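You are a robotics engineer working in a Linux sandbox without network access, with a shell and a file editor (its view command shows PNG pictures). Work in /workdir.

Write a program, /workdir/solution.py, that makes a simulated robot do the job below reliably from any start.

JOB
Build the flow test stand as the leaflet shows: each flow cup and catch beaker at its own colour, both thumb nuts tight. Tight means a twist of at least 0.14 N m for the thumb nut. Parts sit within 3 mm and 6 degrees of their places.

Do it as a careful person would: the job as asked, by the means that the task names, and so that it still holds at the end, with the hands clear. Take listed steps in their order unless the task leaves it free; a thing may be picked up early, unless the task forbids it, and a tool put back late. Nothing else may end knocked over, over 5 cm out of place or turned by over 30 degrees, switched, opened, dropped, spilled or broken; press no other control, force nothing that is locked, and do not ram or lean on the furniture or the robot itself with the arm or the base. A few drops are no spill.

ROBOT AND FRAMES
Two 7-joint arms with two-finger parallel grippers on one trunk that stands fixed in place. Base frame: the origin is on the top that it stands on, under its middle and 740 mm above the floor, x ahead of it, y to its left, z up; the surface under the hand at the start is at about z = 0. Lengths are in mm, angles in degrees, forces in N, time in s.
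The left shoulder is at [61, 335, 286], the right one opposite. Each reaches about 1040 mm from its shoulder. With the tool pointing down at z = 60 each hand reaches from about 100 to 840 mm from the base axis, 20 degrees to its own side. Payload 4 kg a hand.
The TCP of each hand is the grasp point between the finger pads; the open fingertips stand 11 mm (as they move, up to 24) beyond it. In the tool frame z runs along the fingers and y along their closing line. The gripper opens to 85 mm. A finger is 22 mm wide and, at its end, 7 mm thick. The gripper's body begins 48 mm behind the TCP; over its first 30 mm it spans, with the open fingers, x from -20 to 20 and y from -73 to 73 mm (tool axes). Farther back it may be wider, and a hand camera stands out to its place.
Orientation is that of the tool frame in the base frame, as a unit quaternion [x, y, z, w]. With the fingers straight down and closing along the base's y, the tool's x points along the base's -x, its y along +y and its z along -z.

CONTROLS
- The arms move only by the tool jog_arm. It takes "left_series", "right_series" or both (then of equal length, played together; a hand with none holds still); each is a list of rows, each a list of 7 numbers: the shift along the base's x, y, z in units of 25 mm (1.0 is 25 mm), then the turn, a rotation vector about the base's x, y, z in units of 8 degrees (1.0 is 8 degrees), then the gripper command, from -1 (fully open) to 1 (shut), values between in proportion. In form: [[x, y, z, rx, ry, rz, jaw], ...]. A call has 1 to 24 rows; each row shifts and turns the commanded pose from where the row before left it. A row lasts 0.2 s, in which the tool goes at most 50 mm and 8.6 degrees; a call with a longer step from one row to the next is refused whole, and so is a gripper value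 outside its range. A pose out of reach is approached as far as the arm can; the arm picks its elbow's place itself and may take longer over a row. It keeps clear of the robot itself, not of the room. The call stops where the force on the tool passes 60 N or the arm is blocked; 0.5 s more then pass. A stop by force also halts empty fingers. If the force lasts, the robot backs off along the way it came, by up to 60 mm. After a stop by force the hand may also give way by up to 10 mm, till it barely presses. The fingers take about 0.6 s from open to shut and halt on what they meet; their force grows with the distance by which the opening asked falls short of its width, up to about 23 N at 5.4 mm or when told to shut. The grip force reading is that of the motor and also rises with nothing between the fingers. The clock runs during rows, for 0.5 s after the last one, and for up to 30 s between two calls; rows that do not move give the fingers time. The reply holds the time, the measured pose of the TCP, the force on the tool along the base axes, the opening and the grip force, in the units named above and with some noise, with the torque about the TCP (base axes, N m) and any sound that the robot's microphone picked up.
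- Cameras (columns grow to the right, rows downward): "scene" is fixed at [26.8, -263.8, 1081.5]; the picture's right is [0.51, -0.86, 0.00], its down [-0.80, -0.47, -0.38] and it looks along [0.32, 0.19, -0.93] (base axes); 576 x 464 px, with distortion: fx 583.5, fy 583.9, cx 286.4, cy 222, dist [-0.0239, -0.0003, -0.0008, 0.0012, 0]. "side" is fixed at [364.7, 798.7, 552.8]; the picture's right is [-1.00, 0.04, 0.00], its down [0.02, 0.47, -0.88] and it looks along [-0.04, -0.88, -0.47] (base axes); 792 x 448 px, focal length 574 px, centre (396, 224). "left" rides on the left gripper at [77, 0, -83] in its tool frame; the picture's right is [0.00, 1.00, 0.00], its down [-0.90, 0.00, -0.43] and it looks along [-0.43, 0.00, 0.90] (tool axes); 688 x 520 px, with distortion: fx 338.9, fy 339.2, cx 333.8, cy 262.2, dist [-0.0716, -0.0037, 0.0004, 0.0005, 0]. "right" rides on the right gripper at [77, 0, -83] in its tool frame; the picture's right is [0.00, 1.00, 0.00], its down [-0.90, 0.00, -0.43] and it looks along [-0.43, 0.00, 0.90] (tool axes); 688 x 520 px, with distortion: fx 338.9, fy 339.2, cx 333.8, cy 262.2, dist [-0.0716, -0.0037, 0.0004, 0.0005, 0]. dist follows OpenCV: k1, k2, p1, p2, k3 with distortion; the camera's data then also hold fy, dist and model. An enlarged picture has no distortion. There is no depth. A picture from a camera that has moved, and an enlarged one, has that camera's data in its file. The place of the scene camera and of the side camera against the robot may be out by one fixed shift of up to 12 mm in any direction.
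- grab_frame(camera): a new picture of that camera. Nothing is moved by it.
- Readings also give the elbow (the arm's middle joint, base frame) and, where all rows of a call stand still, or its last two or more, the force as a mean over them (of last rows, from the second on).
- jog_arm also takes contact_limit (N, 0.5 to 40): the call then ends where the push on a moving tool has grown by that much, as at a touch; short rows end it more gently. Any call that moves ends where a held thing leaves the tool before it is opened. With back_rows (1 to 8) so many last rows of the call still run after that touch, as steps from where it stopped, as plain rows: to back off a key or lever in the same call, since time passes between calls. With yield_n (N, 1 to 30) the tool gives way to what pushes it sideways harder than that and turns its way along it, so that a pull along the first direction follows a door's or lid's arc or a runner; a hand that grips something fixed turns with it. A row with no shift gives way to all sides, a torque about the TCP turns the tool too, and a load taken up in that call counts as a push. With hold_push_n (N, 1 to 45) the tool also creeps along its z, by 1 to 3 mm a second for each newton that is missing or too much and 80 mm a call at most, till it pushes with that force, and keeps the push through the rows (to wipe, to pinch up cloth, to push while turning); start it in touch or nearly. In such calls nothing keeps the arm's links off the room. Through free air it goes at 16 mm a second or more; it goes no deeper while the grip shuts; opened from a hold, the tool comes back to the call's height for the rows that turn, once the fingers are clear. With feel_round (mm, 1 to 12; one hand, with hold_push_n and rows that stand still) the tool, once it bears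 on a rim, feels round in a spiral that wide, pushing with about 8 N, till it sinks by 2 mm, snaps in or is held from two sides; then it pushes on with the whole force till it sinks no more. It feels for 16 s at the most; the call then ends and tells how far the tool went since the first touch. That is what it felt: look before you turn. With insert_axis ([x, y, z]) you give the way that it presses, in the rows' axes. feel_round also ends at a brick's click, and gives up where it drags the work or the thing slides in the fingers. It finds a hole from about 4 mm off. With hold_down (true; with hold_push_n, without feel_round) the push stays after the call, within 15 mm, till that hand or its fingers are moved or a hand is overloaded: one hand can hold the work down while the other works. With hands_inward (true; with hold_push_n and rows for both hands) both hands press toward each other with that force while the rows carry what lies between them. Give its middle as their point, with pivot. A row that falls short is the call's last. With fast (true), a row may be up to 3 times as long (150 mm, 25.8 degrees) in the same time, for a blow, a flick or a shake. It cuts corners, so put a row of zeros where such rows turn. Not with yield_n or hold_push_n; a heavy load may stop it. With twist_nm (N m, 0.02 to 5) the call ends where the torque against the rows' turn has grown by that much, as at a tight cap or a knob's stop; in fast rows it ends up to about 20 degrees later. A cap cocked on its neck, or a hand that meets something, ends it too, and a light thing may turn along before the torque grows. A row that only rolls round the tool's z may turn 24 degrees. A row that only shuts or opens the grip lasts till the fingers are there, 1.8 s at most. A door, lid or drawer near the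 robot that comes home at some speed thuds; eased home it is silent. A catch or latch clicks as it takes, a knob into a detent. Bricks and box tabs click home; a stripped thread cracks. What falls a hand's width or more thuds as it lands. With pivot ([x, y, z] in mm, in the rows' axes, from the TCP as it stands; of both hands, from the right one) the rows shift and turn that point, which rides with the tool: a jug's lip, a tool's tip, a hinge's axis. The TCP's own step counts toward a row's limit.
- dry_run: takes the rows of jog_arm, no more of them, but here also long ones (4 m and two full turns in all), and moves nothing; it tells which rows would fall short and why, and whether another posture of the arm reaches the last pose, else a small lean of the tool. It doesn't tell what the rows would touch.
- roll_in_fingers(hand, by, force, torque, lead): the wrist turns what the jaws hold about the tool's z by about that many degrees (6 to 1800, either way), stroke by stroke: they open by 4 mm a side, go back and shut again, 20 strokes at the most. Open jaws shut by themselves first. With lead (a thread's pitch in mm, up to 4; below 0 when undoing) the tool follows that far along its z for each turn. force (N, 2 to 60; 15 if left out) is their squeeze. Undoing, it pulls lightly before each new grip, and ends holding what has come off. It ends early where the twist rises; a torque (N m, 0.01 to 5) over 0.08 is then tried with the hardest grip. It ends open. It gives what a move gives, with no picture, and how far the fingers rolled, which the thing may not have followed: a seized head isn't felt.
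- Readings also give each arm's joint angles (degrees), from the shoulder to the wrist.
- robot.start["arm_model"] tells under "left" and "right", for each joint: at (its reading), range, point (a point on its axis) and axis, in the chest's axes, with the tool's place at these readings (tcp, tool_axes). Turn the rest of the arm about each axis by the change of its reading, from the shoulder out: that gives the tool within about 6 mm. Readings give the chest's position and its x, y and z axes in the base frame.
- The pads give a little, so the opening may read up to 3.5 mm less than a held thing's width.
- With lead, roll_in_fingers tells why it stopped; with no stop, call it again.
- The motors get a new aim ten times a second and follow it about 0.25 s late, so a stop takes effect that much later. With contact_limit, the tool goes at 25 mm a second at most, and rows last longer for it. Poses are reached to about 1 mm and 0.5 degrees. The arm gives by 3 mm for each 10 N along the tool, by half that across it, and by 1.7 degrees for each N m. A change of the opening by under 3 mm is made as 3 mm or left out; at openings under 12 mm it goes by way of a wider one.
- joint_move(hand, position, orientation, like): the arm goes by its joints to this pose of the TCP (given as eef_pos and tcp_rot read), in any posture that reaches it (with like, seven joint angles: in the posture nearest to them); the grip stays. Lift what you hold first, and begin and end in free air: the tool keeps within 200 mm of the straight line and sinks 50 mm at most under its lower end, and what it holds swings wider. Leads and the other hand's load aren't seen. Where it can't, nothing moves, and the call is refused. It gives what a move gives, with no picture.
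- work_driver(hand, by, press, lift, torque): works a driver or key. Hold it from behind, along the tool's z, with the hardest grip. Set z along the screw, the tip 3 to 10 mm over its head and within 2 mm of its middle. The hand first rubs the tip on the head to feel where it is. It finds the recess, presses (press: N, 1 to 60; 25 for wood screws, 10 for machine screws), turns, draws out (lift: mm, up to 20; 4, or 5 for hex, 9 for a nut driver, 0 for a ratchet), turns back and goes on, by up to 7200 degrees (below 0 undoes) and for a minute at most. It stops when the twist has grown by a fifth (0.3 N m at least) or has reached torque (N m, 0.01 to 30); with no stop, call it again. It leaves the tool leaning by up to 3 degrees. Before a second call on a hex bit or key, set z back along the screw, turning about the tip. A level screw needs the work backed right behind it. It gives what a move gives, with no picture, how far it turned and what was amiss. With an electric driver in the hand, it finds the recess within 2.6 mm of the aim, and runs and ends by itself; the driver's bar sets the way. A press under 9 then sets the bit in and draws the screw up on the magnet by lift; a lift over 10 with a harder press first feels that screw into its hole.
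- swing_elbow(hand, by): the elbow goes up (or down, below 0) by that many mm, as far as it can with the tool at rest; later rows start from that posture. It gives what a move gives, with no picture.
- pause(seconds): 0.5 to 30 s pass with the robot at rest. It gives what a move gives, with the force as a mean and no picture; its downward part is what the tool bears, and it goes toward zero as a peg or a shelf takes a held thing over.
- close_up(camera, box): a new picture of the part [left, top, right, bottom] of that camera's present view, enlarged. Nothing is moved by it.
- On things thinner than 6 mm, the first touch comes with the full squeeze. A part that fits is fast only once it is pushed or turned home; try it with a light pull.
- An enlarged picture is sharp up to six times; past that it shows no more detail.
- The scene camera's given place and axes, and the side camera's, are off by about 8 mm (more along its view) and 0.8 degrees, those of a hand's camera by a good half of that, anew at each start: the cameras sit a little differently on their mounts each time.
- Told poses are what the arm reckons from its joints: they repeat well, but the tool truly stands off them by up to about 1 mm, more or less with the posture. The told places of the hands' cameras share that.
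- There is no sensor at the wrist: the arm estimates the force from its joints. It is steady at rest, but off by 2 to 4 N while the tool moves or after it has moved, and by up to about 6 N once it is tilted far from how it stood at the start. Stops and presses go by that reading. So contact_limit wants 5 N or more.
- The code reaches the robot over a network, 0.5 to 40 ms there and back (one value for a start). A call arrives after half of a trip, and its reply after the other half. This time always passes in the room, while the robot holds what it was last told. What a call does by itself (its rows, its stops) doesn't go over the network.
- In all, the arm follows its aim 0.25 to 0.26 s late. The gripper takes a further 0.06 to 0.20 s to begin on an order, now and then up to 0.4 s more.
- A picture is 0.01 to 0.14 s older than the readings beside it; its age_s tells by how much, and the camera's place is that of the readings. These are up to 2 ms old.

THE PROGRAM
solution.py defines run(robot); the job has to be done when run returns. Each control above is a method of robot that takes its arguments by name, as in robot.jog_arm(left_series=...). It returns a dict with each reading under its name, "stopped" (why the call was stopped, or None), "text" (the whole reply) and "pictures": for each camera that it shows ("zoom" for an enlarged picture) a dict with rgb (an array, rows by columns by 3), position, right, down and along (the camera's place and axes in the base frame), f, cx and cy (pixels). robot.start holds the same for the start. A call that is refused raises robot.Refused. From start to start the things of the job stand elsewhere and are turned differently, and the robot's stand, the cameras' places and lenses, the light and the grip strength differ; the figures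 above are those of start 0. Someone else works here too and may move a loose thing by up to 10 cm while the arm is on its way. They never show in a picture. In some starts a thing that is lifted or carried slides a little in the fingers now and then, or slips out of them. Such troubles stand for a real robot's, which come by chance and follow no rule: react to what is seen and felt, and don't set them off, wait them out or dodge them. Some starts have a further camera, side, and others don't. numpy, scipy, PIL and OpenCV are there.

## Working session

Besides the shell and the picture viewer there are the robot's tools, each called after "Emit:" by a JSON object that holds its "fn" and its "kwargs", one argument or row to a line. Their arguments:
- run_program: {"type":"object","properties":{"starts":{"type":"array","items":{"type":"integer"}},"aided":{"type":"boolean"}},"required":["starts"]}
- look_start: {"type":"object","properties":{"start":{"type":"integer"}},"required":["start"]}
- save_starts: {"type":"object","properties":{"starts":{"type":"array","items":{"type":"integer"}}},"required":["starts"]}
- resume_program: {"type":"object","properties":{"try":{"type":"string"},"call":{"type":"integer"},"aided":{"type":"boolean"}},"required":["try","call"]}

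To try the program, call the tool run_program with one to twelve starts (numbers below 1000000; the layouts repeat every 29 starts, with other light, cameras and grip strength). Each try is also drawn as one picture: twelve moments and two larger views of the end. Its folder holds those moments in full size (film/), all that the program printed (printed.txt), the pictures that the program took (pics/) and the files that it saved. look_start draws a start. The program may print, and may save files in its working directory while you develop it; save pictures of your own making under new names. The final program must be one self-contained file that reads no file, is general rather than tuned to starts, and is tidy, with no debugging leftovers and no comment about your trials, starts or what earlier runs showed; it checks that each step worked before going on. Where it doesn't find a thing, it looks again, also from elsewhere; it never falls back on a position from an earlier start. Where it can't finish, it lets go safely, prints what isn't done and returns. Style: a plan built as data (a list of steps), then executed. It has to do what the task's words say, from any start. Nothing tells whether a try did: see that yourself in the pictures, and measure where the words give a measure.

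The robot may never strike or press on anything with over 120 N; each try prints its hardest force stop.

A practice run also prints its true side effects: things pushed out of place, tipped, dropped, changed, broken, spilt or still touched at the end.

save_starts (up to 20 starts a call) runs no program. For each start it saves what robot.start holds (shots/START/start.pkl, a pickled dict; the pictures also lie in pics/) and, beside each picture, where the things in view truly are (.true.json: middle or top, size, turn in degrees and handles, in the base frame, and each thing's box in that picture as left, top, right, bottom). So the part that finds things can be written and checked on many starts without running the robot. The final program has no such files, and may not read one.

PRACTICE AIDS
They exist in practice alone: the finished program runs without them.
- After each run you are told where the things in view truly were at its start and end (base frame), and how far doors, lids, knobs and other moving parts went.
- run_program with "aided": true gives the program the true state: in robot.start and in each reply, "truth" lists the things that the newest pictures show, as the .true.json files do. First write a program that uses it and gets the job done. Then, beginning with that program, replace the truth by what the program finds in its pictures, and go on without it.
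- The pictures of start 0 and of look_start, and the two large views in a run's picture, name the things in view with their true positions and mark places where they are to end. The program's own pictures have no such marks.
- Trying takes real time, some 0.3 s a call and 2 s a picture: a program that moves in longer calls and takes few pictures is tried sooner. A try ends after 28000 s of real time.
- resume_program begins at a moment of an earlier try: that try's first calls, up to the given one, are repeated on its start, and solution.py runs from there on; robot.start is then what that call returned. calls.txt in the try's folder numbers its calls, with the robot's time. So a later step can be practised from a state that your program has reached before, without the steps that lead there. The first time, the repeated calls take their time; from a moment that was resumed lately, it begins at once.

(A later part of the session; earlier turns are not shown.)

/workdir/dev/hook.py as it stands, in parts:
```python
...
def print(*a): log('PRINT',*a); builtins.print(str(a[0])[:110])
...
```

```bash
cd /workdir && cat src/b_kit.py; cat dev/lg.sh; cat dev/sm.sh
```

```text
# ---------------------------------------------------------------------------------------------
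# The kit. Places are given in the stand's frame: its origin lies on the table under the middle of
# the four rings, x points to the leaflet and y to the left. A part's frame has z up when built in.
# ---------------------------------------------------------------------------------------------

BOARD_TOP, BASE_TOP, BRIDGE_TOP = 9.0, 23.0, 123.0
STATIONS = {"purple": 87.0, "green": 29.0, "orange": -29.0, "blue": -87.0}
LEFT, RIGHT = 142.0, -142.0
SLOT_X, SQUARE_X, FRONT_RING_X = 44.8, -48.5, -64.4


def ring(inner, outer, height, at):
    top = BASE_TOP + height
    return Lathe([(inner, BASE_TOP), (outer, BASE_TOP), (outer, top), (inner + 1.8, top), (inner, top - 2.5)], at)


def walls(middle, half, thickness, z):
    """Four walls around a rectangular hollow."""
    (x, y), (a, b) = middle, half
    return ([Box((x + side * a, x + side * (a + thickness)), (y - b - thickness, y + b + thickness), z) for side in (-1, 1)]
            + [Box((x - a - thickness, x + a + thickness), (y + side * b, y + side * (b + thickness)), z) for side in (-1, 1)])


def slot(side):
    z = (BASE_TOP, 38)
    return ([Box((SLOT_X + wall * 1.7, SLOT_X + wall * 6), (side * 70, side * 100.5), z) for wall in (-1, 1)]
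            + [Box((SLOT_X - 6, SLOT_X + 6), (side * 100.5, side * 105), z)])


SLAB = Box((-90, 59.3), (-165, 165), (BOARD_TOP, BASE_TOP))
RINGS = {colour: ring(18.1, 22.85, 5, (0, y)) for colour, y in STATIONS.items()}
SQUARES = {colour: Box((SQUARE_X - 15, SQUARE_X + 15), (y - 15, y + 15), (BASE_TOP, BASE_TOP))
           for colour, y in STATIONS.items()}
BLACK_SEATS = [*(wall for y in (LEFT, RIGHT) for wall in walls((0, y), (20.45, 8.35), 3.9, (BASE_TOP, 38))), *slot(1), *slot(-1),
               *(ring(15.15, 19.75, 6.5, (FRONT_RING_X, y)) for y in (LEFT, RIGHT))]
BASE = Shape(SLAB, *RINGS.values(), *BLACK_SEATS, lines=SQUARES.values())

TABLE = Box((-400, 400), (-600, 600), (-40, 0))
BOARD = Box((-145, 195), (-440, 440), (0, BOARD_TOP))
HOLDER_ROW = (-89, -13, 63, 139)
HOLDERS = [*(tube(19.5, 25.5, BOARD_TOP, 41, (x, 235)) for x in HOLDER_ROW),
           *(tube(5.5, 13, BOARD_TOP, 39, (x, 315)) for x in HOLDER_ROW),
           *(Box((108, 182), (y - 6, y + 6), (BOARD_TOP, 19)) for y in (-115, 115)),
           *(Box((-45, 95), (-390 + side * 2, -390 + side * 9), (BOARD_TOP, 24.5)) for side in (-1, 1)),
           *walls((45, -315), (21, 9), 5, (BOARD_TOP, 22)), *walls((135, -315), (21, 9), 5, (BOARD_TOP, 22))]


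def furniture(stand):
    """All that stands fixed around the stand, by name."""
    def fixed(*solids, pose=frame()):
        return Thing(Shape(*solids), stand @ pose)

    return {"table": fixed(TABLE), "board": fixed(BOARD), "base": Thing(BASE, stand), "holders": fixed(*HOLDERS),
            "leaflet": fixed(Box((0, 4), (-211, 211), (-3, 310)), pose=shift((203, 0, 5)) @ turn(Y, 30)),
            "leaflet's foot": fixed(Box((203, 400), (-211, 211), (0, 4))),
            "back wall": fixed(Box((400, 500), (-700, 300), (0, 1500))),
            "sill": fixed(Box((400, 600), (300, 900), (0, 140)), Box((335, 400), (250, 900), (85, 140))),
            "right wall": fixed(Box((-700, 500), (-720, -608), (0, 1500)))}


Band = namedtuple("Band", "low high width spin cost", defaults=[0, 0])


@dataclass(eq=False)
class Kind:
    """What is known of a kind of part.

    rests: the attitudes in which it may be found, up to a turn about the vertical; it is safe in the first few.
    bands: the stretches of its z axis where it may be gripped, with its width there along the spun y axis.
    entry: how far it is lowered from the mouth of its seat; it is let go when it is still short of home by so much.
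    leeway: how far off it may be when it is let go, for its seat to take it the rest of the way.
    play: by how much it may lean when it has been let go in its seat.
    flips: the turns that leave it looking the same; a round part may also spin freely about its axis.
    painted: the solids that show its colour. A mirroring part shows it on its upper face alone.
    """
    name: str
    shape: Shape
    rests: np.ndarray
    safe_rests: int
    bands: list
    entry: float
    short: float = 0.0
    leeway: float = 3.5
    play: float = 5.0
    round: bool = True
    flips: tuple = ()
    painted: Shape = None
    mirrors: bool = False

    @property
    def is_long(self):
        return self.shape.bounds.high.max() > 90


BOX_FLIPS = (turn(Z, 180), turn(X, 180), turn(Y, 180))
BEAKER = Kind("catch beaker", Shape(Lathe([(0, -21), (17, -21), (19.9, 21), (18.4, 21), (15.3, -18), (0, -18)])),
              rests=turn(Y, [0, 86, 22, 45, 180]), safe_rests=2, bands=[Band(-4, 21, 39.5), Band(-21, -4, 36.5)], entry=5)
CUP = Kind("flow cup", Shape(Lathe([(2, -28), (3.2, -28), (3.2, -24), (19, -12), (19, 2), (23.7, 2), (23.7, 5), (19, 5),
                                    (19, 28), (17, 28), (16, 26), (16, -12), (2, -12)])),
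           rests=turn(Y, [45, 100, 0, 22, 75, 180]), safe_rests=2, bands=[Band(7, 28, 38), Band(-12, 0, 38)], entry=30,
           leeway=6)
PLUNGER = Kind("plunger", Shape(Lathe([(0, -37), (2, -37), (5, -33), (5, -29), (3, -29), (3, -7.5), (15.5, -7.5), (15.5, 1),
                                       (3, 1), (3, 19.5), (9, 19.5), (9, 37), (0, 37)])),
               rests=turn(Y, [99, 0, 20, 45, 70, 85, 114, 180]), safe_rests=1,
               bands=[Band(19.5, 37, 18), Band(-7.5, 1, 31), Band(-34.5, -29, 10, cost=1.5)], entry=42, leeway=7.5, play=10,
               painted=Shape(tube(0, 15.5, -7.5, 1), tube(0, 9, 19.5, 37), tube(0, 4, -37, -29)))
LEG = Kind("leg", Shape(Box((-20, 20), (-8, 8), (-57, 35)), tube(0, 2.75, 35, 57)),
           rests=np.array([frame(), turn(X, 90), turn(Y, 90)]), safe_rests=3,
           bands=[Band(-57, 35, 16), Band(-57, 35, 40, 90)], entry=15, leeway=5.5,
           round=False, flips=(turn(Z, 180),), painted=Shape(Box((-20, 20), (-8, 8), (-57, 35))), mirrors=True)
BRIDGE_HOLES = [*((y, 19.65) for y in STATIONS.values()), (LEFT, 3.65), (RIGHT, 3.65)]
BRIDGE = Kind("bridge", Shape(Drilled((-27, 27), (-158, 158), (-4, 4), BRIDGE_HOLES),
                              lines=[circle(radius, 4, (0, y)) for y, radius in BRIDGE_HOLES]),
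              rests=np.array([frame(), shift(10 * Z)]), safe_rests=1, bands=[Band(-4, 4, 54, 90)], entry=22,
              round=False, flips=BOX_FLIPS)
PLATE = Kind("ruled plate", Shape(Box((-1.5, 1.5), (-99.5, 99.5), (-35, 35))),
             rests=turn(Y, [0, 90]), safe_rests=0, bands=[Band(10, 35, 3, 90)], entry=15, leeway=5,
             round=False, flips=BOX_FLIPS)
NUT = Kind("thumb nut", Shape(Lathe([(3.5, -7.5), (7.7, -7.5), (7.7, -2.6), (13.2, -2.6), (13.2, 7.5), (3.5, 7.5)])),
           rests=turn(Y, [0, 90, 22, 180]), safe_rests=2, bands=[Band(-2.5, 7.5, 26.5)], entry=7, short=7)
LEVEL = Kind("level", Shape(tube(0, 14.8, -8, 8), lines=[circle(5.6, 8), circle(3.4, 8)]),
             rests=turn(Y, [0, 90, 22, 180]), safe_rests=2, bands=[Band(-8, 8, 29.5)], entry=3.5, short=3)
TIMER = Kind("sand timer", Shape(tube(0, 13, -37.5, -28.5), tube(0, 11.8, -28.5, 28.5), tube(0, 13, 28.5, 37.5)),
             rests=turn(Y, [0, 90, 20, 80]), safe_rests=2, bands=[Band(28.5, 37.5, 26), Band(-26, 26, 23.6)], entry=6.5,
             flips=(turn(X, 180),), painted=Shape(tube(0, 13, -37.5, -28.5), tube(0, 13, 28.5, 37.5)))


@dataclass(eq=False)
class Part:
    """A loose part, with the views that show it where it is. Its pose is None while that is not known."""
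    kind: Kind
    colour: str
    pose: np.ndarray = None
    last_seen: np.ndarray = None
    views: tuple = ()

    def forget(self):
        self.last_seen, self.pose, self.views = self.position, None, ()

    @property
    def shape(self):
        return self.kind.shape

    @property
    def position(self):
        return self.pose[:3, 3]
#!/bin/bash
# lg.sh RUN FROMCALL TOCALL : compact log
awk -v a=$2 -v b=$3 '{n=substr($1,2)+0; if(n>=a&&n<=b)print}' /workdir/runs/$1/log.txt | grep -v ' drift .*sup 0.[6-9]' | sed -E 's/stopped in row [0-9]+ \((left|right) hand\): //; s/the force on the tool changed by as much as was asked.*\[/contact [/; s/; the commanded pose is now the measured one//; s/ +/ /g; s/\[ /[/g; s/ \]/]/g' | cut -c1-${4:-150}
#!/bin/bash
# sm.sh RUNPREFIX : setbacks and unusual events per start
for d in /workdir/runs/$1_start*; do echo "## $(basename $d) $(grep -c STEP $d/log.txt) steps; $(tail -1 $d/log.txt | cut -c1-60)"; grep -E 'PRINT|REFUSED|Error|RELAY|left the tool' $d/log.txt | sed -E 's/stopped in row [0-9]+ \((left|right) hand\): //; s/; the commanded pose is now the measured one//; s/ +/ /g; s/PRINT //; s/ (w|slant) [0-9].* to / to /' | cut -c1-${2:-120} | head -${3:-14}; done
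```

```bash
cd /workdir && dev/lg.sh 023_start118 400 560 170 | grep -v -E ' firm|against' | tail -90; sed -n '/^53[4-9] /p;/^54[0-9] /p' runs/023_start118/moves.txt | cut -c1-150
```

```text
[432 1027s] plan 1.0s left direct cost 2.6 at [-105.2 -351.5 16.6] tilt 0 slant 15/15 w 26.5 open 48.5 way 1 to [3.9 -143.1 157.7]
[440 1048s] confirm nut 1v sup 0.91 n 87 [0.1 0.3 0. -0. 0. 0.]
[446 1058s] reached True 26.5
[448 1062s] slid nut 1v sup 0.98 n 52 [2.3 0. -2.2 0. 0.6 0.]
[448 1062s] refit leg 1v sup 0.85 n 31 [-0.3 -0. -0. -0. 0. 0.]
[448 1062s] gauge misfit 54.4 [-0.4 -0. 54.2 0.1 0.6 -0.]
[453 1067s] slid nut 1v sup 0.90 n 53 [-0. -0.1 -0. 0. -0.8 0.]
[453 1067s] refit leg 1v sup 0.92 n 28 [-0.6 0.3 0. 0. 0. -0.]
[453 1067s] gauge misfit 14.8 [1.3 0.3 14.7 0. -0.1 -0.]
[456 1072s] lowered 1.8 off [-0.74 0.01]
[457 1072s] slid nut 1v sup 0.94 n 48 [-0.2 0.1 -1.9 0. -1.2 -0.]
[457 1072s] refit leg 1v sup 0.90 n 42 [-0.5 0. 0. -0. 0. -0.]
[457 1072s] gauge misfit 4.0 [0.5 -0.1 3.5 -0.2 -1.8 0.]
[464 1086s] side view True 0.2s [84.8 -291.8 241.6] [-39. 59.9 -22. 96.6 -23.2 87.2 151.6]
[466 1086s] drift base 1v sup 0.50 n 871 [-0.32 -0.21 -0.06 0. -0. 0.01]
[466 1086s] slid nut 2v sup 0.63 n 92 [0.2 0. 0.1 0. -1.5 -0.]
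[466 1086s] refit leg 2v sup 0.32 n 143 [0.5 -0.3 0. -0. -0. 0.]
[466 1086s] gauge misfit 18.2 [2.5 4. 16.7 2.3 3. -0.]
[472 1092s] drift base 1v sup 0.39 n 677 [-0.18 -0.04 0. -0. 0. -0.04]
[472 1092s] drift base 1v sup 0.39 n 872 [-0.29 -0.24 -0.07 -0. 0. -0.02]
[472 1092s] slid nut 2v sup 0.75 n 100 [-0.7 -0. 0.6 0. 2.3 0.]
[472 1092s] refit leg 2v sup 0.58 n 160 [0.9 -0.2 0. -0. -0. 0.]
[472 1092s] gauge misfit 16.1 [0.5 -1.2 15.6 -0.6 -2. -0.]
[477 1099s] jog_arm STOP contact [2.3 -143.2 173.5]
[477 1099s] lowered 15.5 off [0.13 -0.89]
[478 1106s] jog_arm it sank and bears again, or is held from two sides None [297.8, -180.5, 173.9] 24.8 136.6 [1.7, -0.4, -0.1]
[480 1106s] drift base 1v sup 0.41 n 666 [-0.22 0.01 -0.04 -0. -0. -0.04]
[480 1106s] drift base 1v sup 0.37 n 871 [-0.22 -0.04 -0. -0. 0. -0.01]
[480 1106s] slid nut 2v sup 0.80 n 104 [-0.3 0. 0.3 -0. -2.2 -0.]
[480 1106s] refit leg 2v sup 0.68 n 171 [-0.8 -1.6 -0. -0. 0. 0.]
[480 1106s] gauge misfit 16.7 [-1.6 2.8 15.9 -2. -0.8 0.]
[487 1112s] drift base 1v sup 0.40 n 694 [-0.12 -0.01 -0.03 -0. -0. -0.05]
[487 1112s] drift base 1v sup 0.38 n 851 [-0.14 0.07 0. -0. 0. -0.01]
[487 1112s] slid nut 2v sup 0.78 n 102 [0.1 -0. -0.3 -0. -1. -0.]
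[487 1112s] refit leg 2v sup 0.67 n 155 [0.9 0.4 0. 0. -0. 0.]
[487 1112s] gauge misfit 15.9 [-0.7 0.1 15.6 -0. -1.1 0.]
[492 1118s] jog_arm STOP contact [2.2 -144.8 173.2]
[492 1118s] lowered 15.5 off [-0.48 -0.9]
[493 1137s] jog_arm it sank and bears again, or is held from two sides None [303.9, -185.8, 157.5] 24.8 136.2 [-0.3, -0.7, 1.9]
[495 1137s] drift base 1v sup 0.39 n 557 [-0.18 0.02 0.01 -0. -0. -0.04]
[495 1137s] drift base 1v sup 0.41 n 852 [-0.18 0.11 0.03 -0. 0. -0.01]
[495 1137s] slid nut 2v sup 0.77 n 97 [0. -0. -0.7 -0. 0.4 -0.]
[495 1137s] refit leg 2v sup 0.49 n 127 [-0.9 -0.2 0. 0. -0. -0.]
[495 1137s] gauge misfit 4.6 [3.1 -3.1 0.5 -2.6 0.4 0.]
[502 1143s] drift base 1v sup 0.40 n 684 [-0.15 -0.07 0. -0. -0. -0.06]
[502 1143s] drift base 1v sup 0.37 n 861 [-0.06 -0.14 -0.06 -0. 0. -0.]
[502 1143s] slid nut 2v sup 0.82 n 100 [0.2 0. 0. -0. 0.3 -0.]
[502 1143s] refit leg 2v sup 0.66 n 153 [-0.5 -0.3 -0. -0. 0. -0.]
[502 1143s] gauge misfit 16.1 [0.7 0.7 16. -0.2 -0. 0.]
[507 1150s] jog_arm STOP contact [1.5 -143.6 172.8]
[507 1150s] lowered 15.8 off [-0.48 0.49]
[508 1167s] jog_arm None None [304.2, -183.6, 172.7] 24.8 134.8 [-3.0, 12.4, 11.1]
[510 1167s] drift base 1v sup 0.39 n 646 [0. -0.12 -0. -0. 0. -0.03]
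[510 1167s] drift base 1v sup 0.39 n 855 [-0.19 0.17 0.06 -0. 0. -0.]
[510 1167s] slid nut 2v sup 0.82 n 101 [-0.5 -0.1 0.3 0. -2.2 0.]
[510 1167s] refit leg 2v sup 0.58 n 124 [1. 0.7 -0. -0. 0. -0.]
[510 1167s] gauge misfit 15.8 [2.9 -0.6 15.3 -0.6 -1. 0.]
[517 1173s] drift base 1v sup 0.38 n 662 [0.07 -0.05 -0.01 -0. 0. -0.03]
[517 1173s] drift base 1v sup 0.39 n 869 [-0.24 0.03 -0. -0. 0. -0.01]
[517 1173s] slid nut 2v sup 0.78 n 100 [-0.1 0. -0.2 0. -1. 0.]
[517 1173s] refit leg 2v sup 0.68 n 124 [0.3 -0.6 0. -0. 0. 0.]
[517 1173s] gauge misfit 15.9 [0.6 -0.4 15.1 -1.2 -3.5 0.]
[522 1180s] jog_arm STOP contact [5.2 -144.3 172.]
[522 1180s] lowered 14.9 off [0.69 -0.14]
[523 1192s] jog_arm it sank and bears again, or is held from two sides None [307.2, -186.2, 156.9] 24.8 137.4 [-1.3, -1.7, 2.8]
[525 1192s] drift base 1v sup 0.43 n 432 [-0.15 0.05 0.01 -0. -0. -0.04]
[525 1192s] drift base 1v sup 0.39 n 848 [-0.12 0.11 0.04 -0. 0. 0.]
[525 1192s] slid nut 2v sup 0.81 n 96 [0.2 -0.2 -0.2 0. 1. 0.]
[525 1192s] refit leg 2v sup 0.43 n 101 [-0.5 -0.4 0. -0. 0. 0.]
[525 1192s] gauge misfit 5.1 [3.9 -2.8 -0. -1.6 3.2 0.]
[532 1198s] drift base 1v sup 0.40 n 686 [0.04 -0.04 -0.04 -0. -0. -0.04]
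[532 1198s] drift base 1v sup 0.38 n 853 [-0.13 0.11 0.03 -0. 0. -0.]
[532 1198s] slid nut 2v sup 0.81 n 100 [0. 0.1 -0.5 0. -1. 0.]
[532 1198s] refit leg 2v sup 0.73 n 131 [-0.7 -1. -0. -0. 0. -0.]
[532 1198s] gauge misfit 16.4 [-0.1 1. 15.7 -1.1 -2.9 0.]
[536 1204s] jog_arm STOP contact [2.6 -144.8 171.7]
[536 1204s] lowered 15.0 off [-1.19 0.56]
[537 1211s] jog_arm it sank and bears again, or is held from two sides None [298.5, -182.5, 172.1] 24.8 135.7 [1.5, 0.5, 2.0]
[539 1211s] drift base 1v sup 0.43 n 672 [-0.07 -0.07 -0.04 -0. -0. -0.04]
[539 1211s] drift base 1v sup 0.38 n 858 [-0.14 0.13 0.02 -0. 0. -0.]
[539 1211s] slid nut 2v sup 0.82 n 100 [0.2 0. -0.2 0. -0. 0.]
[539 1211s] refit leg 2v sup 0.63 n 149 [-1.7 -0.9 -0. -0. 0. 0.]
[539 1211s] gauge misfit 16.5 [-1.7 3.2 15.6 -1.6 -1.2 -0.]
[540 1212s] PRINT right thumb nut onto its stud: the part does not go in
[542 1217s] jog_arm STOP contact [-2.1 -139.9 195.1]
[542 1217s] set aside
[547 1231s] SOUND ['heard: thud, thud']
[549 1232s] slid nut 1v sup 0.37 n 50 [-1.1 0.1 1.7 -0. 4.7 0.]
[551 1235s] lowered 4.6 off [0.4 -0.43]
[555 1240s] confirm nut 1v sup 0.90 n 87 [0. 0.3 -0. -0. 0. -0.]
534 1201.2 jog_arm left [301.0, -184.5, 172.0] 24.8 [52.7, 55.1, -13.8, 48.4, -3.1, 92.3, 135.1]
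535 1202.3 jog_arm left [301.0, -184.7, 171.8] 24.8 [52.7, 55.1, -13.8, 48.4, -3.1, 92.3, 135.1]
536 1203.8 jog_arm left [300.9, -184.7, 171.7] 24.8 [52.8, 54.9, -13.8, 48.6, -2.9, 92.1, 135.0]
537 1210.6 jog_arm left [298.5, -182.5, 172.1] 24.8 [52.0, 52.9, -14.8, 52.6, -2.4, 88.4, 135.7]
540 1212.0 jog_arm left [298.5, -181.2, 175.3] 24.8 [52.1, 52.8, -14.8, 52.4, -2.3, 89.0, 135.6]
541 1214.3 jog_arm right [355.2, -281.6, 183.4] 85.1 [-39.9, 55.3, -23.5, 97.1, -24.3, 90.5, 149.1]
542 1216.7 jog_arm left [296.2, -179.8, 195.1] 24.8 [52.2, 51.7, -15.3, 50.8, -2.0, 91.7, 134.7]
543 1219.3 joint_move right [423.0, -308.5, 161.2] 85.1 [-29.7, 39.0, -17.1, 96.6, -18.6, 74.3, 112.5]
544 1222.0 joint_move right [521.8, -341.1, 228.6] 85.1 [-19.1, 22.5, -10.6, 96.0, -12.7, 57.9, 75.2]
545 1224.6 joint_move right [598.3, -346.4, 393.5] 85.1 [-8.5, 6.4, -4.3, 95.2, -6.3, 41.8, 37.7]
546 1227.2 joint_move right [591.3, -328.1, 622.7] 85.1 [-0.9, -10.0, -0.6, 94.9, -1.2, 24.9, 0.9]
547 1230.6 joint_move left [196.3, -389.0, 98.2] 24.8 [72.1, 72.9, -5.2, 19.7, -10.1, 85.2, 81.7]
548 1231.5 jog_arm left [196.5, -388.8, 98.3] 24.8 [72.1, 72.9, -5.2, 19.7, -10.1, 85.2, 81.7]
```

```bash
cd /workdir && ls runs/023_start118/ | grep -v '^c0' ; ls runs/023_start118/pics | tail -22 | tr '\n' ' '; cat dev/t30.py; cat mont.py; ls runs/023_start118/film
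```

```text
calls.txt
film
film.png
finds.pkl
fits.pkl
log.txt
moves.txt
pics
printed.txt
solution.py
start.pkl
states.pkl
views.pkl
583_left.json 583_left.png 584_right.json 584_right.png 590_left.json 590_left.png 591_right.json 591_right.png 601_left.json 601_left.png 608_left.json 608_left.png 616_right.json 616_right.png 622_left.json 622_left.png 628_right.json 628_right.png 634_left.json 634_left.png 643_right.json 643_right.png exec(open('dev/rv.py').read())
R=Run(sys.argv[1]); ims=[]
for n in map(int,sys.argv[2:]):
    v=R.view(n); im=v.rgb
    fs=[f for f in R.fits if n in f['n'] and f['who']!='firm']
    for f in fs:
        v.told=f['told'][f['n'].index(n)]; bl=[Thing(SH[a],T) for a,T in f['blockers']]
        im=overlay(v,[Thing(SH[f['name']],f['pose'])],bl,im,(255,0,0) if f['who']=='drift' else (0,255,0))
    im=im.copy(); cv2.putText(im,str(n)+' '+' '.join(f"{f['who']} {f['support']:.2f}" for f in fs),(3,14),0,.5,(255,255,0)); ims.append(im)
sheet(ims,2)
import sys
from PIL import Image
def mont(out,files,cols=3,scale=1.0):
    ims=[Image.open(f).convert('RGB') for f in files]
    W=max(i.size[0] for i in ims);H=max(i.size[1] for i in ims)
    rows=(len(ims)+cols-1)//cols
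    o=Image.new('RGB',(W*cols,H*rows))
    for k,i in enumerate(ims): o.paste(i,((k%cols)*W,(k//cols)*H))
    if scale!=1: o=o.resize((int(o.size[0]*scale),int(o.size[1]*scale)),Image.LANCZOS)
    o.save(out)
if __name__=='__main__':
    mont(sys.argv[1],sys.argv[4:],int(sys.argv[2]),float(sys.argv[3]))
00_0s.png
01_53s.png
02_107s.png
03_133s.png
04_215s.png
05_302s.png
06_415s.png
07_573s.png
08_839s.png
09_1006s.png
10_1177s.png
11_1317s.png
```

```bash
cd /workdir && python3 dev/t30.py 023_start118 457 465 466 538 539 549 && python3 -c "
from PIL import Image; print(Image.open('m0.png').size)"
```

```text
(1376, 1560)
```

View /workdir/m0.png

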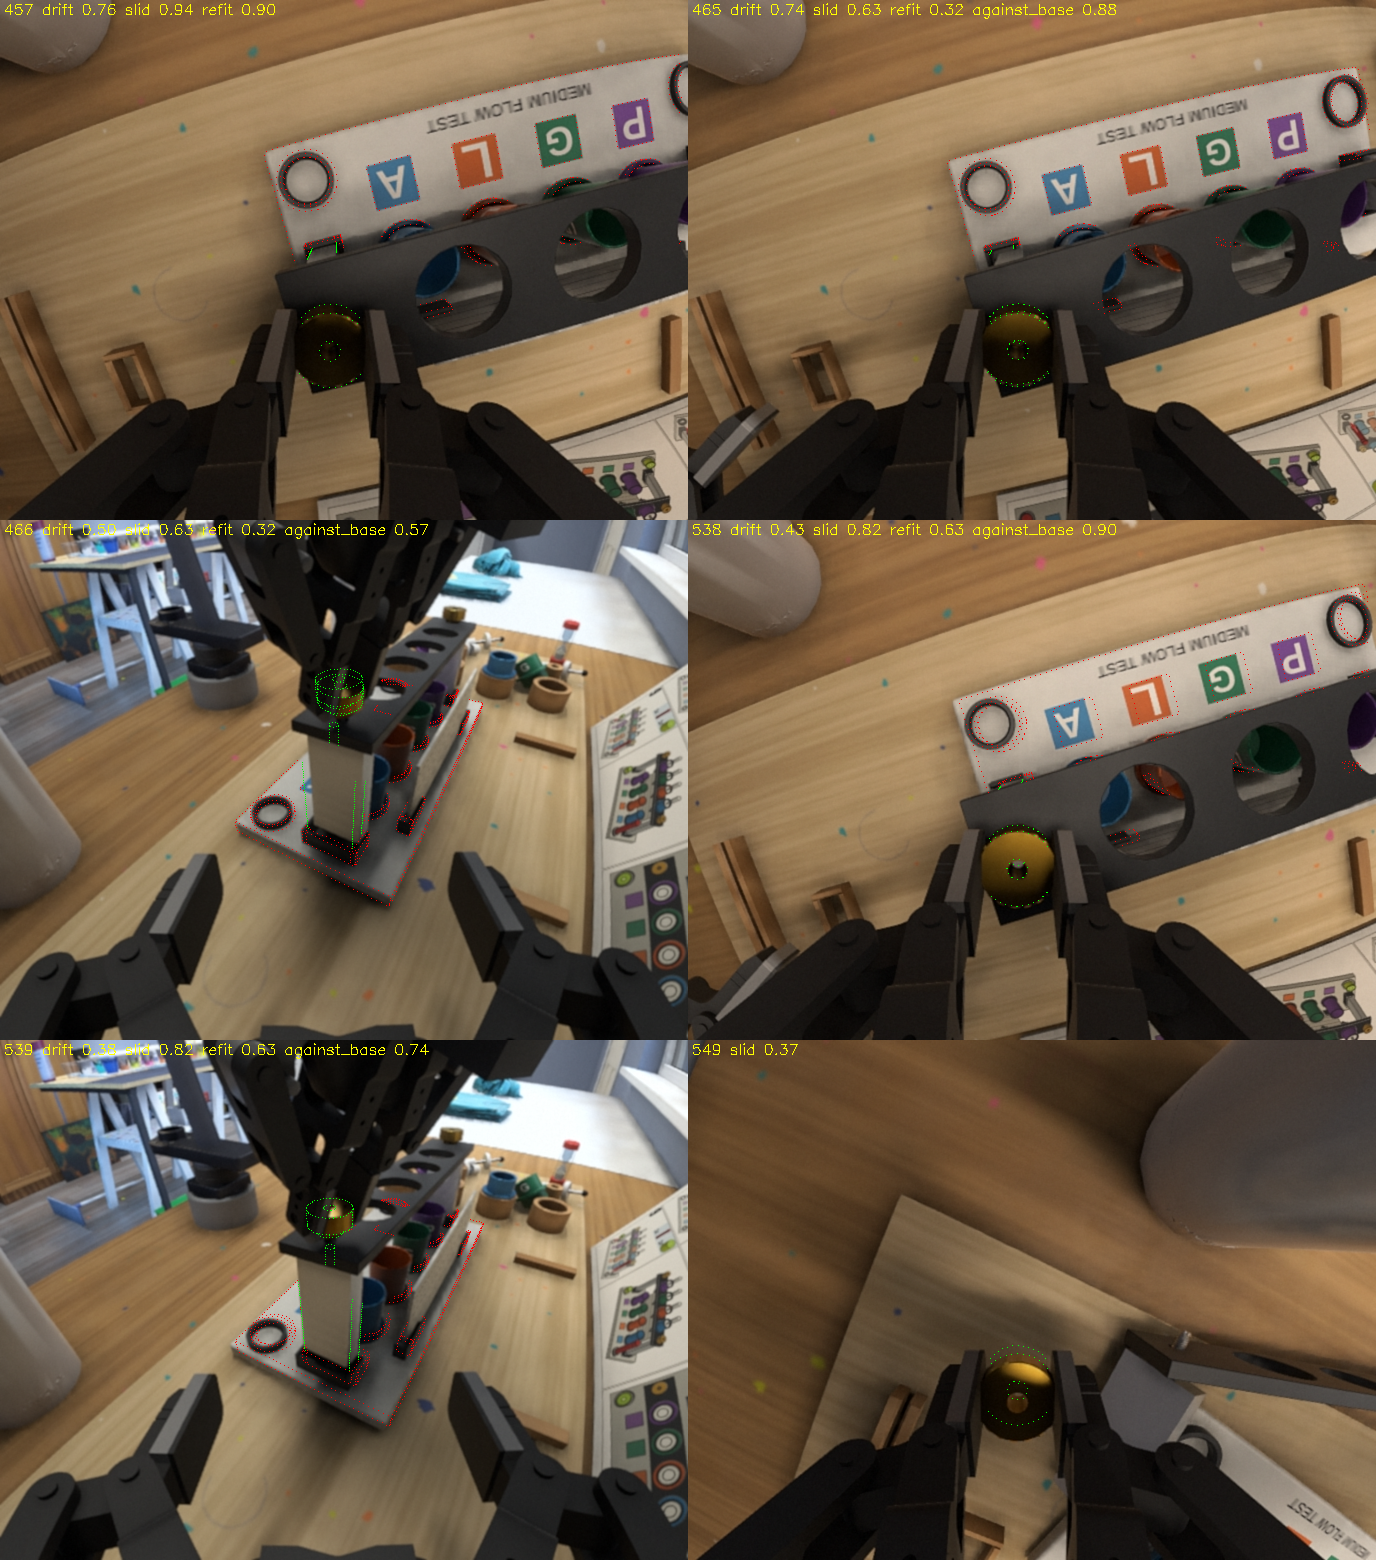

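```bash
cd /workdir && for d in runs/02[123]_start*; do awk -v d=$(basename $d) '/STEP/{on=($0~/onto its stud/)} on&&/lowered/{printf "%s %s low %s", d,$1,$4; w=1} on&&/it sank|jog_arm None/{printf " (felt)"} on&&w&&/gauge misfit/{ $1="";$2=""; print $0; w=0}' $d/log.txt; done | cut -c1-130 | grep -v start118; grep -n 'def misfit' -A8 src/*.py; grep -n 'HOVER\b' src/h_plan.py | head -3
```

```text
021_start61 [303 low 1.3  gauge misfit 1.4 [-0.4 0. 1.3 0.1 0.4 -0. ]
021_start61 [335 low 1.3  gauge misfit 3.3 [-0.4 -0.2 2.7 0.2 2.8 0. ]
021_start62 [433 low 1.0  gauge misfit 1.7 [ 0.5 0. 1.4 0.7 -0.1 0. ]
021_start62 [470 low 0.7  gauge misfit 53.0 [ 1.2 0.9 52.6 -1.2 1.2 0. ]
021_start62 [499 low 2.2 (felt)  gauge misfit 2.4 [ 1.4 0.3 1.9 -0.2 -0.2 -0. ]
021_start63 [407 low 1.9  gauge misfit 2.0 [ 0.4 0.5 1.9 -0. 0.1 0. ]
021_start63 [442 low 1.9  gauge misfit 1.9 [-0.3 0.2 1.9 -0.1 0.1 -0. ]
021_start65 [355 low 1.7  gauge misfit 1.9 [ 0.8 -0. 1.6 0. -0.2 0. ]
021_start65 [392 low 2.7 (felt)  gauge misfit 2.8 [-0.5 -0.1 2.6 -0.6 -0.4 -0. ]
021_start67 [337 low -0.2  gauge misfit 2.0 [-0.3 -0.1 1.7 -0.8 0.7 -0. ]
021_start67 [372 low 1.0  gauge misfit 2.0 [-0.2 -0.8 1.2 -2.7 -1. -0. ]
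021_start69 [357 low 1.9  gauge misfit 2.1 [ 0.8 -0.8 1.7 -0.2 -0.2 -0. ]
021_start69 [392 low 0.9  gauge misfit 1.2 [ 0.2 0.7 0.9 0. 0.3 -0. ]
021_start71 [345 low 9.7 (felt)  gauge misfit 1.3 [-0.5 -0.5 0.9 0.3 -0.3 -0. ]
021_start71 [379 low 0.7  gauge misfit 0.8 [-0. -0.2 0.8 -0.2 -0.1 -0. ]
022_start74 [366 low 1.5  gauge misfit 1.6 [-0.3 -0.1 1.5 -0. 0.1 -0. ]
022_start74 [426 low 0.9  gauge misfit 4.1 [ 0.5 -1.3 3.4 -1.6 -1.2 0. ]
022_start74 [440 low 0.5  gauge misfit 0.9 [-0.7 0.4 0.2 -0.1 -0.2 0. ]
022_start76 [287 low 2.0  gauge misfit 3.4 [-0. 0.4 2.6 3.2 -0. 0. ]
022_start76 [337 low 1.6  gauge misfit 4.9 [ 2.4 1.9 3.4 0.5 -1.5 0. ]
022_start76 [350 low 1.1  gauge misfit 1.5 [-0.9 -0. 1.1 -0.3 0.2 0. ]
022_start77 [367 low 1.4  gauge misfit 1.5 [-0.4 -0.5 1.3 0.3 -0.1 0. ]
022_start77 [423 low 1.6  gauge misfit 1.8 [ 0.2 0.6 1.6 -0.3 0.1 -0. ]
022_start78 [324 low 1.8  gauge misfit 1.9 [ 0.4 -0.2 1.8 -0.1 0.1 0. ]
022_start78 [383 low 1.4  gauge misfit 1.5 [ 0.1 -0.1 1.4 -0.2 -0. -0. ]
022_start79 [370 low -0.1  gauge misfit 0.5 [ 0.3 -0.4 -0.1 -0. 0. 0. ]
022_start79 [424 low 1.1  gauge misfit 3.7 [-0.1 -0.9 2.7 -3.9 -1. -0. ]
022_start79 [440 low 7.5 (felt)  gauge misfit 2.3 [-0.6 1.9 -0.6 1.4 0.1 -0. ]
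022_start91 [475 low 0.7  gauge misfit 1.5 [ 0.4 -1.3 0.7 0.1 0. -0. ]
022_start91 [530 low 2.8 (felt)  gauge misfit 2.9 [-0.9 0.4 2.6 -0.2 -0.3 0. ]
022_start98 [377 low 0.8  gauge misfit 1.0 [ 0.6 -0.2 0.8 -0. -0.1 -0. ]
022_start98 [424 low 0.8  gauge misfit 52.2 [-0.1 -0.3 51.3 -1.8 3. 0. ]
022_start98 [444 low 0.8  gauge misfit 1.6 [ 1.1 0.8 -0.1 0.7 -1.4 -0. ]
023_start131 [355 low -0.4  gauge misfit 0.5 [-0.2 -0.2 -0.4 0.1 0. -0. ]
023_start133 [328 low 0.5  gauge misfit 1.6 [ 1.4 0.1 0.6 0.1 0.4 -0. ]
023_start133 [370 low 1.3  gauge misfit 1.5 [ 0.7 -0.3 1.2 -0.3 0. 0. ]
023_start138 [340 low 1.0  gauge misfit 1.1 [ 0. 0.3 1. 0.1 -0.3 0. ]
023_start138 [411 low 0.4
src/f_find.py:148:def misfit(part, pose):
src/f_find.py-149-    """How far the part's farthest point is from where it would be in another pose."""
src/f_find.py-150-    skin = part.shape.skin(12)
src/f_find.py-151-    return norm(apply(part.pose, skin) - apply(twin(part.kind, pose, part.pose), skin)).max()
src/f_find.py-152-
src/f_find.py-153-
src/f_find.py-154-def best_views(views, point, count, blockers):
src/f_find.py-155-    """The views that show a point best, preferring those from different sides."""
src/f_find.py-156-    def shows(view):
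12:HEADROOM, HOVER, SLACK = 45.0, 8.0, 7.0
139:        costs += sum(self.blindness(shift(height * Z) @ tools, things) for height in (0, kind.entry + HOVER)) / 2
```

```bash
cd /workdir && cat src/h_plan.py
```

```text
# ---------------------------------------------------------------------------------------------
# Choosing a grip that suits both the place where a part lies and the place where it is to go
# ---------------------------------------------------------------------------------------------

Grip = namedtuple("Grip", "tool width standoff cost")
Station = namedtuple("Station", "cost tool opening way posture")
Carry = namedtuple("Carry", "cost hand grip pick place")

LEAST_GAP, GOOD_GAP = 1.5, 7.0
HEADROOM, HOVER, SLACK = 45.0, 8.0, 7.0
SIDEWAYS = turn(Z, np.arange(0, 360, 30))[:, :3, 0]


@lru_cache(None)
def grips(kind):
    """The ways to hold a part at its bands, for many leans and depths of the fingers: tool poses in its frame."""
    skin, found = kind.shape.skin(3), []
    for band, lean in product(kind.bands, range(-165, 181, 15)):
        tip, axis = fingertip(band.width), middles(band.low, band.high, 0.5)
        heights = spread(band.low - 5, band.high + 5, max(2.5, len(axis) / 14)) if lean % 180 else spread(band.low, band.high, 2)
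        for z, depth in product(heights, (-3, -1, 1, 3, 5, 8, 12) if lean % 180 else (2,)):
            tool = shift(z * Z) @ turn(Z, band.spin) @ turn(Y, lean) @ DOWN @ shift((depth - tip) * Z)
            across, _, along = apply(inverse(tool), np.outer(axis, Z)).T
            padded = (abs(across) < 10) & (along < tip - 1) & (along > tip - 35)
            local = apply(inverse(tool), skin)
            if padded.sum() >= 9 and gripper(round(band.width) + 6).distance(local, 5).min() > 2.2:
                inset = np.minimum(tip - along, 11 - abs(across))[padded].max()
                firmness = min(padded.sum() / min(len(axis), 36), 1) + min(inset, 8) / 8
                standoff = tip - local[abs(local[:, 0]) < 30, 2].min() + 35
                found.append(Grip(tool, band.width, standoff, 2 * (2 - firmness) + (band.high - z) / 80 + band.cost))
    return found


def spins(kind):
    """The turns about its own axis that make no difference to a part."""
    return turn(Z, np.arange(0, 360, 15 if kind.round else 180))


def slant_cost(tools):
    slant = angle_between(tools[..., :3, 2], -Z)
    return np.where(slant < 92, slant / 60 + (slant / 55) ** 2, np.inf)


def along(way, step=12.0):
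    """Offsets all along a way that starts at zero and leads through the given offsets."""
    corners = np.vstack([np.zeros(3), way])
    return np.vstack([a + np.outer(spread(0, 1, step / norm(b - a)), b - a) for a, b in zip(corners, corners[1:])])


def is_free(part, way, things):
    """Whether the part can go along a way without meeting things, and with more room the higher it gets."""
    skin, offsets = apply(part.pose, part.shape.skin(6)), along(way, 6)
    gaps = clearance(things, skin + offsets[:, None]).min(1)
    return (gaps > np.minimum(min(gaps[0], 0) - 1.5 + np.maximum(offsets[:, 2] - 35, 0) / 4, 8)).all()


def ways_out(part, things):
    """Ways along which the part comes free: straight up if it can, else aside first."""
    up = (part.kind.entry + HEADROOM + 10) * Z
    if is_free(part, [up], things):
        return [np.array([up])]
    ways = (np.array([reach * side + rise * Z, reach * side + up])
            for reach, rise in ((12, 20), (35, 25), (35, 3), (80, 3)) for side in SIDEWAYS)
    return list(islice((way for way in ways if is_free(part, way, things)), 4))


class Planner(Arms):
    """Works out how to take a part from where it is to a seat."""

    def __init__(self, robot):
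        super().__init__(robot)
        self.failures, self.least_gap = [], LEAST_GAP

    def tightness(self, tools, opening, way, things, leeway=0.0):
        """What it costs that the gripper comes close to things along a way; infinite where it has no room."""
        spheres, least = gripper_spheres(round(opening)), self.least_gap - leeway
        floors = [self.fixed["table"], self.fixed["board"]]
        points = apply(tools, spheres[:, :3])
        gaps = np.where(clearance(floors, points, spheres[:, 3], 5).min(1) > least, GOOD_GAP, least)
        others = [thing for thing in things if thing not in floors]
        for offsets in np.broadcast_to(way, (len(tools), *way.shape[-2:])).swapaxes(0, 1):
            free = gaps > least
            room = clearance(others, points[free] + offsets[free, None], spheres[:, 3], GOOD_GAP)
            gaps[free] = np.minimum(gaps[free], room.min(1, initial=GOOD_GAP))
        return np.where(gaps > least, 4 * (1 - gaps / GOOD_GAP) ** 2, np.inf)

    def blindness(self, tools, things, standoff=0.0):
        """What it costs that things block the camera's view of the place to grip, from so far back."""
        line = np.linspace(self.hands[0].told_camera[:3, 3] - standoff * Z, 10 * Z, 12)[:-4]
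        return 3.0 * (clearance(things, apply(tools, line), 0, 8).min(1) < 8)

    def failures_near(self, tools, hands):
        """How often work has gone wrong for one of the hands at or near each tool pose."""
        offsets = tools[:, None] - np.reshape([tool for hand, tool in self.failures if hand in hands], (-1, 4, 4))
        return np.exp(-(norm(offsets[..., :3, 3]) / 25) ** 2 - np.square(offsets[..., :3, :3]).sum((2, 3))).sum(1)

    def best_station(self, hand, stations, entries, things, near=None):
        """The cheapest of the stations that the arm can work at, with its posture at the entry to it."""
        if not stations:
            return None
        tools = np.array([station.tool for station in stations])
        postures, discomfort = self.postures(hand, tools, things, near)
        costs = discomfort + [station.cost for station in stations] + 2.5 * self.failures_near(tools, [hand])
        for index in np.argsort(costs)[:min(np.isfinite(costs).sum(), 6)]:
            station = stations[index]
            ends = hand.arm.follow(postures[index], shift([entries[index], *station.way]) @ station.tool, 8)
            if hand.arm.margin(ends).min() > JOINT_MARGIN and self.link_gaps(hand, ends, things).min() > 3:
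                return station._replace(cost=costs[index], posture=ends[0])
        return None

    def picks(self, part, grip, ways, things):
        """The tool poses with room to reach in, close on the part and draw it out; and the way in to each."""
        tools = part.pose @ spins(part.kind) @ grip.tool
        tools = tools[np.isfinite(slant_cost(tools))]
        shut = slant_cost(tools) + self.tightness(tools, grip.width, np.zeros((1, 3)), things)
        tools, shut = tools[np.isfinite(shut)], shut[np.isfinite(shut)]
        if not len(tools):
            return [], []
        entries = -grip.standoff * tools[:, :3, 2]
        openings = np.minimum(grip.width + np.array([22, 14, 7]), FULL_OPENING)
        reaching = [self.tightness(tools, opening, entries[:, None] * spread(0, 1, 0.2)[:, None], things) + narrow
                    for opening, narrow in zip(openings, (0, 0.4, 1.2))]
        drawing = [self.tightness(tools, grip.width, along(way, 25)[1:], things) for way in ways]
        costs = shut + np.min(reaching, 0) + np.min(drawing, 0) + self.blindness(tools, things, grip.standoff)
        usable = np.flatnonzero(np.isfinite(costs) & (self.failures_near(tools, self.hands) < 2.2))
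        return [Station(costs[i], tools[i], openings[np.argmin(reaching, 0)[i]], ways[np.argmin(drawing, 0)[i]], None)
                for i in usable], entries[usable]

    def places(self, kind, seats, tool, width, things):
        """The tool poses with room to lower the part into one of the seats and let go; and the way in to each."""
        tools = (seats[:, None] @ spins(kind) @ tool).reshape(-1, 4, 4)
        tools = tools[np.isfinite(slant_cost(tools))]
        if not len(tools):
            return [], []
        way = np.array([(kind.entry + HEADROOM) * Z])
        costs = slant_cost(tools) + self.tightness(tools, width + SLACK, along(way, 20), things)
        costs += sum(self.blindness(shift(height * Z) @ tools, things) for height in (0, kind.entry + HOVER)) / 2
        stations = [Station(cost, tool, width + SLACK, way, None) for cost, tool in zip(costs, tools) if np.isfinite(cost)]
        return stations, [way[0]] * len(stations)

    def plan_carry(self, part, seats):
        """The best way found to carry the part to one of the seats, or None."""
        things, options = self.scenery([part]), grips(part.kind)
        ways = ways_out(part, things)
        spun = spins(part.kind) @ np.array([grip.tool for grip in options])[:, None]
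        tips = np.array([grid([-11, 11], [-grip.width / 2 - 7, grip.width / 2 + 7], [fingertip(grip.width)]) for grip in options])

        def least_cost(poses, close_by):
            tools = poses[:, None, None] @ spun
            corners = apply(tools, tips[:, None])
            local = apply(inverse(self.stand), corners)
            room = np.minimum(local[..., 2] - ground(local), clearance(close_by, corners, 0, 3) if close_by else 3)
            return np.where(room.min(-1) > self.least_gap, slant_cost(tools), np.inf).min((0, 2))

        bounds = least_cost(part.pose[None], things) + least_cost(seats, []) + [grip.cost for grip in options]
        best = Carry(np.inf, None, None, None, None)
        for index in np.argsort(bounds)[:300 if ways else 0]:
            if bounds[index] + 2 >= best.cost:
                break
            grip = options[index]
            picks = self.picks(part, grip, ways, things)
            places = picks[0] and self.places(part.kind, seats, grip.tool, grip.width, things)
            for hand in self.hands if places else ():
                around = self.obstacles(hand, [part])
                pick = self.best_station(hand, *picks, around)
                place = pick and self.best_station(hand, *places, around, pick.posture)
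                if place:
                    carry = Carry(grip.cost + pick.cost + place.cost + 0.3 * hand.is_at(PARKED), hand, grip, pick, place)
                    best = min(best, carry, key=lambda carry: carry.cost)
        return best if best.hand else None

    def stops(self, part, near):
        """Stacks of poses in which the part can rest on flat ground with room around it, best on its way to a point."""
        reach = norm(part.shape.bounds.high[1:])
        spots = grid(spread(-260, 300, 20), spread(-500, 500, 20), [0.0])
        heights = ground(spots[:, None] + grid([-reach, 0, reach], [-reach, 0, reach], [0]))
        spots[:, 2] = heights.max(1)
        spots = apply(self.stand, spots[(np.ptp(heights, axis=1) == 0) & (spots[:, 2] < BASE_TOP)])
        things = self.scenery([part, self.fixed["table"], self.fixed["board"]])
        room = clearance(things, spots[:, None] + np.outer([10, 80, 150], Z), 0, reach + 60).min(1) - reach
        detour = norm(spots - near) + norm(spots - part.position)
        merit = 4 * room - detour / 2 - np.maximum(200 - spots[:, 0], 0) - OPEN_TABLE.distance(apply(inverse(self.stand), spots)).clip(0)
        merit[(room < 15) | (norm((spots - part.position)[:, :2]) < 60)] = -np.inf
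        for _ in range(6):
            if np.isfinite(merit).any():
                spot = spots[merit.argmax()]
                merit[norm(spots - spot) < 110] = -np.inf
                for rest in range(part.kind.safe_rests):
                    yield shift(spot) @ turn(Z, np.arange(0, 360, 45)) @ set_down(part.kind, rest)

    def plan_relay(self, part, seat):
        """A carry to a free spot from which the part can be taken on to its seat, or at least is better placed."""
        origin, relays, makeshift = part.pose, [], None
        for stops in self.stops(part, seat[:3, 3]):
            for _ in range(3):
                carry = len(stops) and len(relays) < 3 and self.plan_carry(part, stops)
                if not carry:
                    break
                part.pose = carry.place.tool @ inverse(carry.grip.tool)
                onward, stop, part.pose = self.plan_carry(part, seat[None]), part.pose, origin
                if onward:
                    relays.append(carry._replace(cost=carry.cost + onward.cost))
                    break
                if not makeshift or stop[2, 2] > makeshift[0] + 0.1:
                    makeshift = stop[2, 2], carry
                stops = stops[[unlikeness(part.kind, stop, other) > 50 for other in stops]]
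        return min(relays, key=lambda carry: carry.cost, default=makeshift and makeshift[1])

    def plan_removal(self, part):
        """A carry that takes a part out of the way to a free spot, or None."""
        return next(filter(None, (self.plan_carry(part, stops) for stops in self.stops(part, part.position))), None)

    def plan_drag(self, part):
        """A hand, and the station from which its shut fingers can draw a flat part into the open; or None."""
        things, skin = self.scenery([part]), apply(part.pose, part.shape.skin(6))
        flat = (clearance([part], skin[:, None] + 7 * SIDEWAYS - 2 * Z).max(1) < 0) & (skin[:, 2] < skin[:, 2].min() + 25)
        tips = skin[flat & (clearance([part], skin + 2 * Z) > 1)]
        tools = (shift(tips)[:, None] @ turn(Z, np.arange(0, 360, 45)) @ DOWN @ shift(-fingertip(0) * Z)).reshape(-1, 4, 4)
        slides = [slide for slide in 60 * SIDEWAYS if len(tips) and is_free(part, [slide], things)]
        for slide in sorted(slides, key=lambda slide: -clearance(things, skin + slide + 60 * Z, 0, 60).min()):
            way, entry = np.array([slide, slide + HEADROOM * Z]), 2 * HEADROOM * Z
            costs = self.tightness(tools, 0, np.vstack([along([entry]), along(way)]), things)
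            costs += norm(tools[:, :3, 3] - part.position) / 20
            stations = [Station(cost, tool, 0, way, None) for cost, tool in zip(costs, tools) if np.isfinite(cost)]
            for hand in self.hands:
                station = self.best_station(hand, stations, [entry] * len(stations), self.obstacles(hand, [part]))
                if station:
                    return hand, station
        return None

    def hinders(self, neighbours, part, seat):
        """Whether a part that is hard to get at could be carried off if these neighbours were gone."""
        parts, self.parts = self.parts, [other for other in self.parts if other not in neighbours]
        carry, self.parts = self.plan_carry(part, seat[None]) or self.plan_removal(part), parts
        return carry is not None
```

```bash
cd /workdir && dev/sm.sh 023 150 10; dev/lg.sh 023_start128 0 600 170 | grep -E 'found|STEP|PRINT|is_gone|SOUND|STOP' | tail -30
```

```text
[70 158s] found 18v 49s gr plat [25, -390, 44] t0 | pu beak [49, -250, 30] t0 | gr beak [-135, -219, 30] t0 | or beak [125, -248, 30] t0 | bl beak [-28, -252, 30] t0 | gr
[70 158s] ==== STEP ruled plate into its slots rss 249 cpu 57
[118 260s] ==== STEP purple beaker into its ring rss 249 cpu 67
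[148 307s] ==== STEP green beaker into its ring rss 249 cpu 70
[169 341s] ==== STEP orange beaker into its ring rss 249 cpu 71
[190 374s] ==== STEP blue beaker into its ring rss 249 cpu 74bash: dev/sm.sh: Permission denied
```

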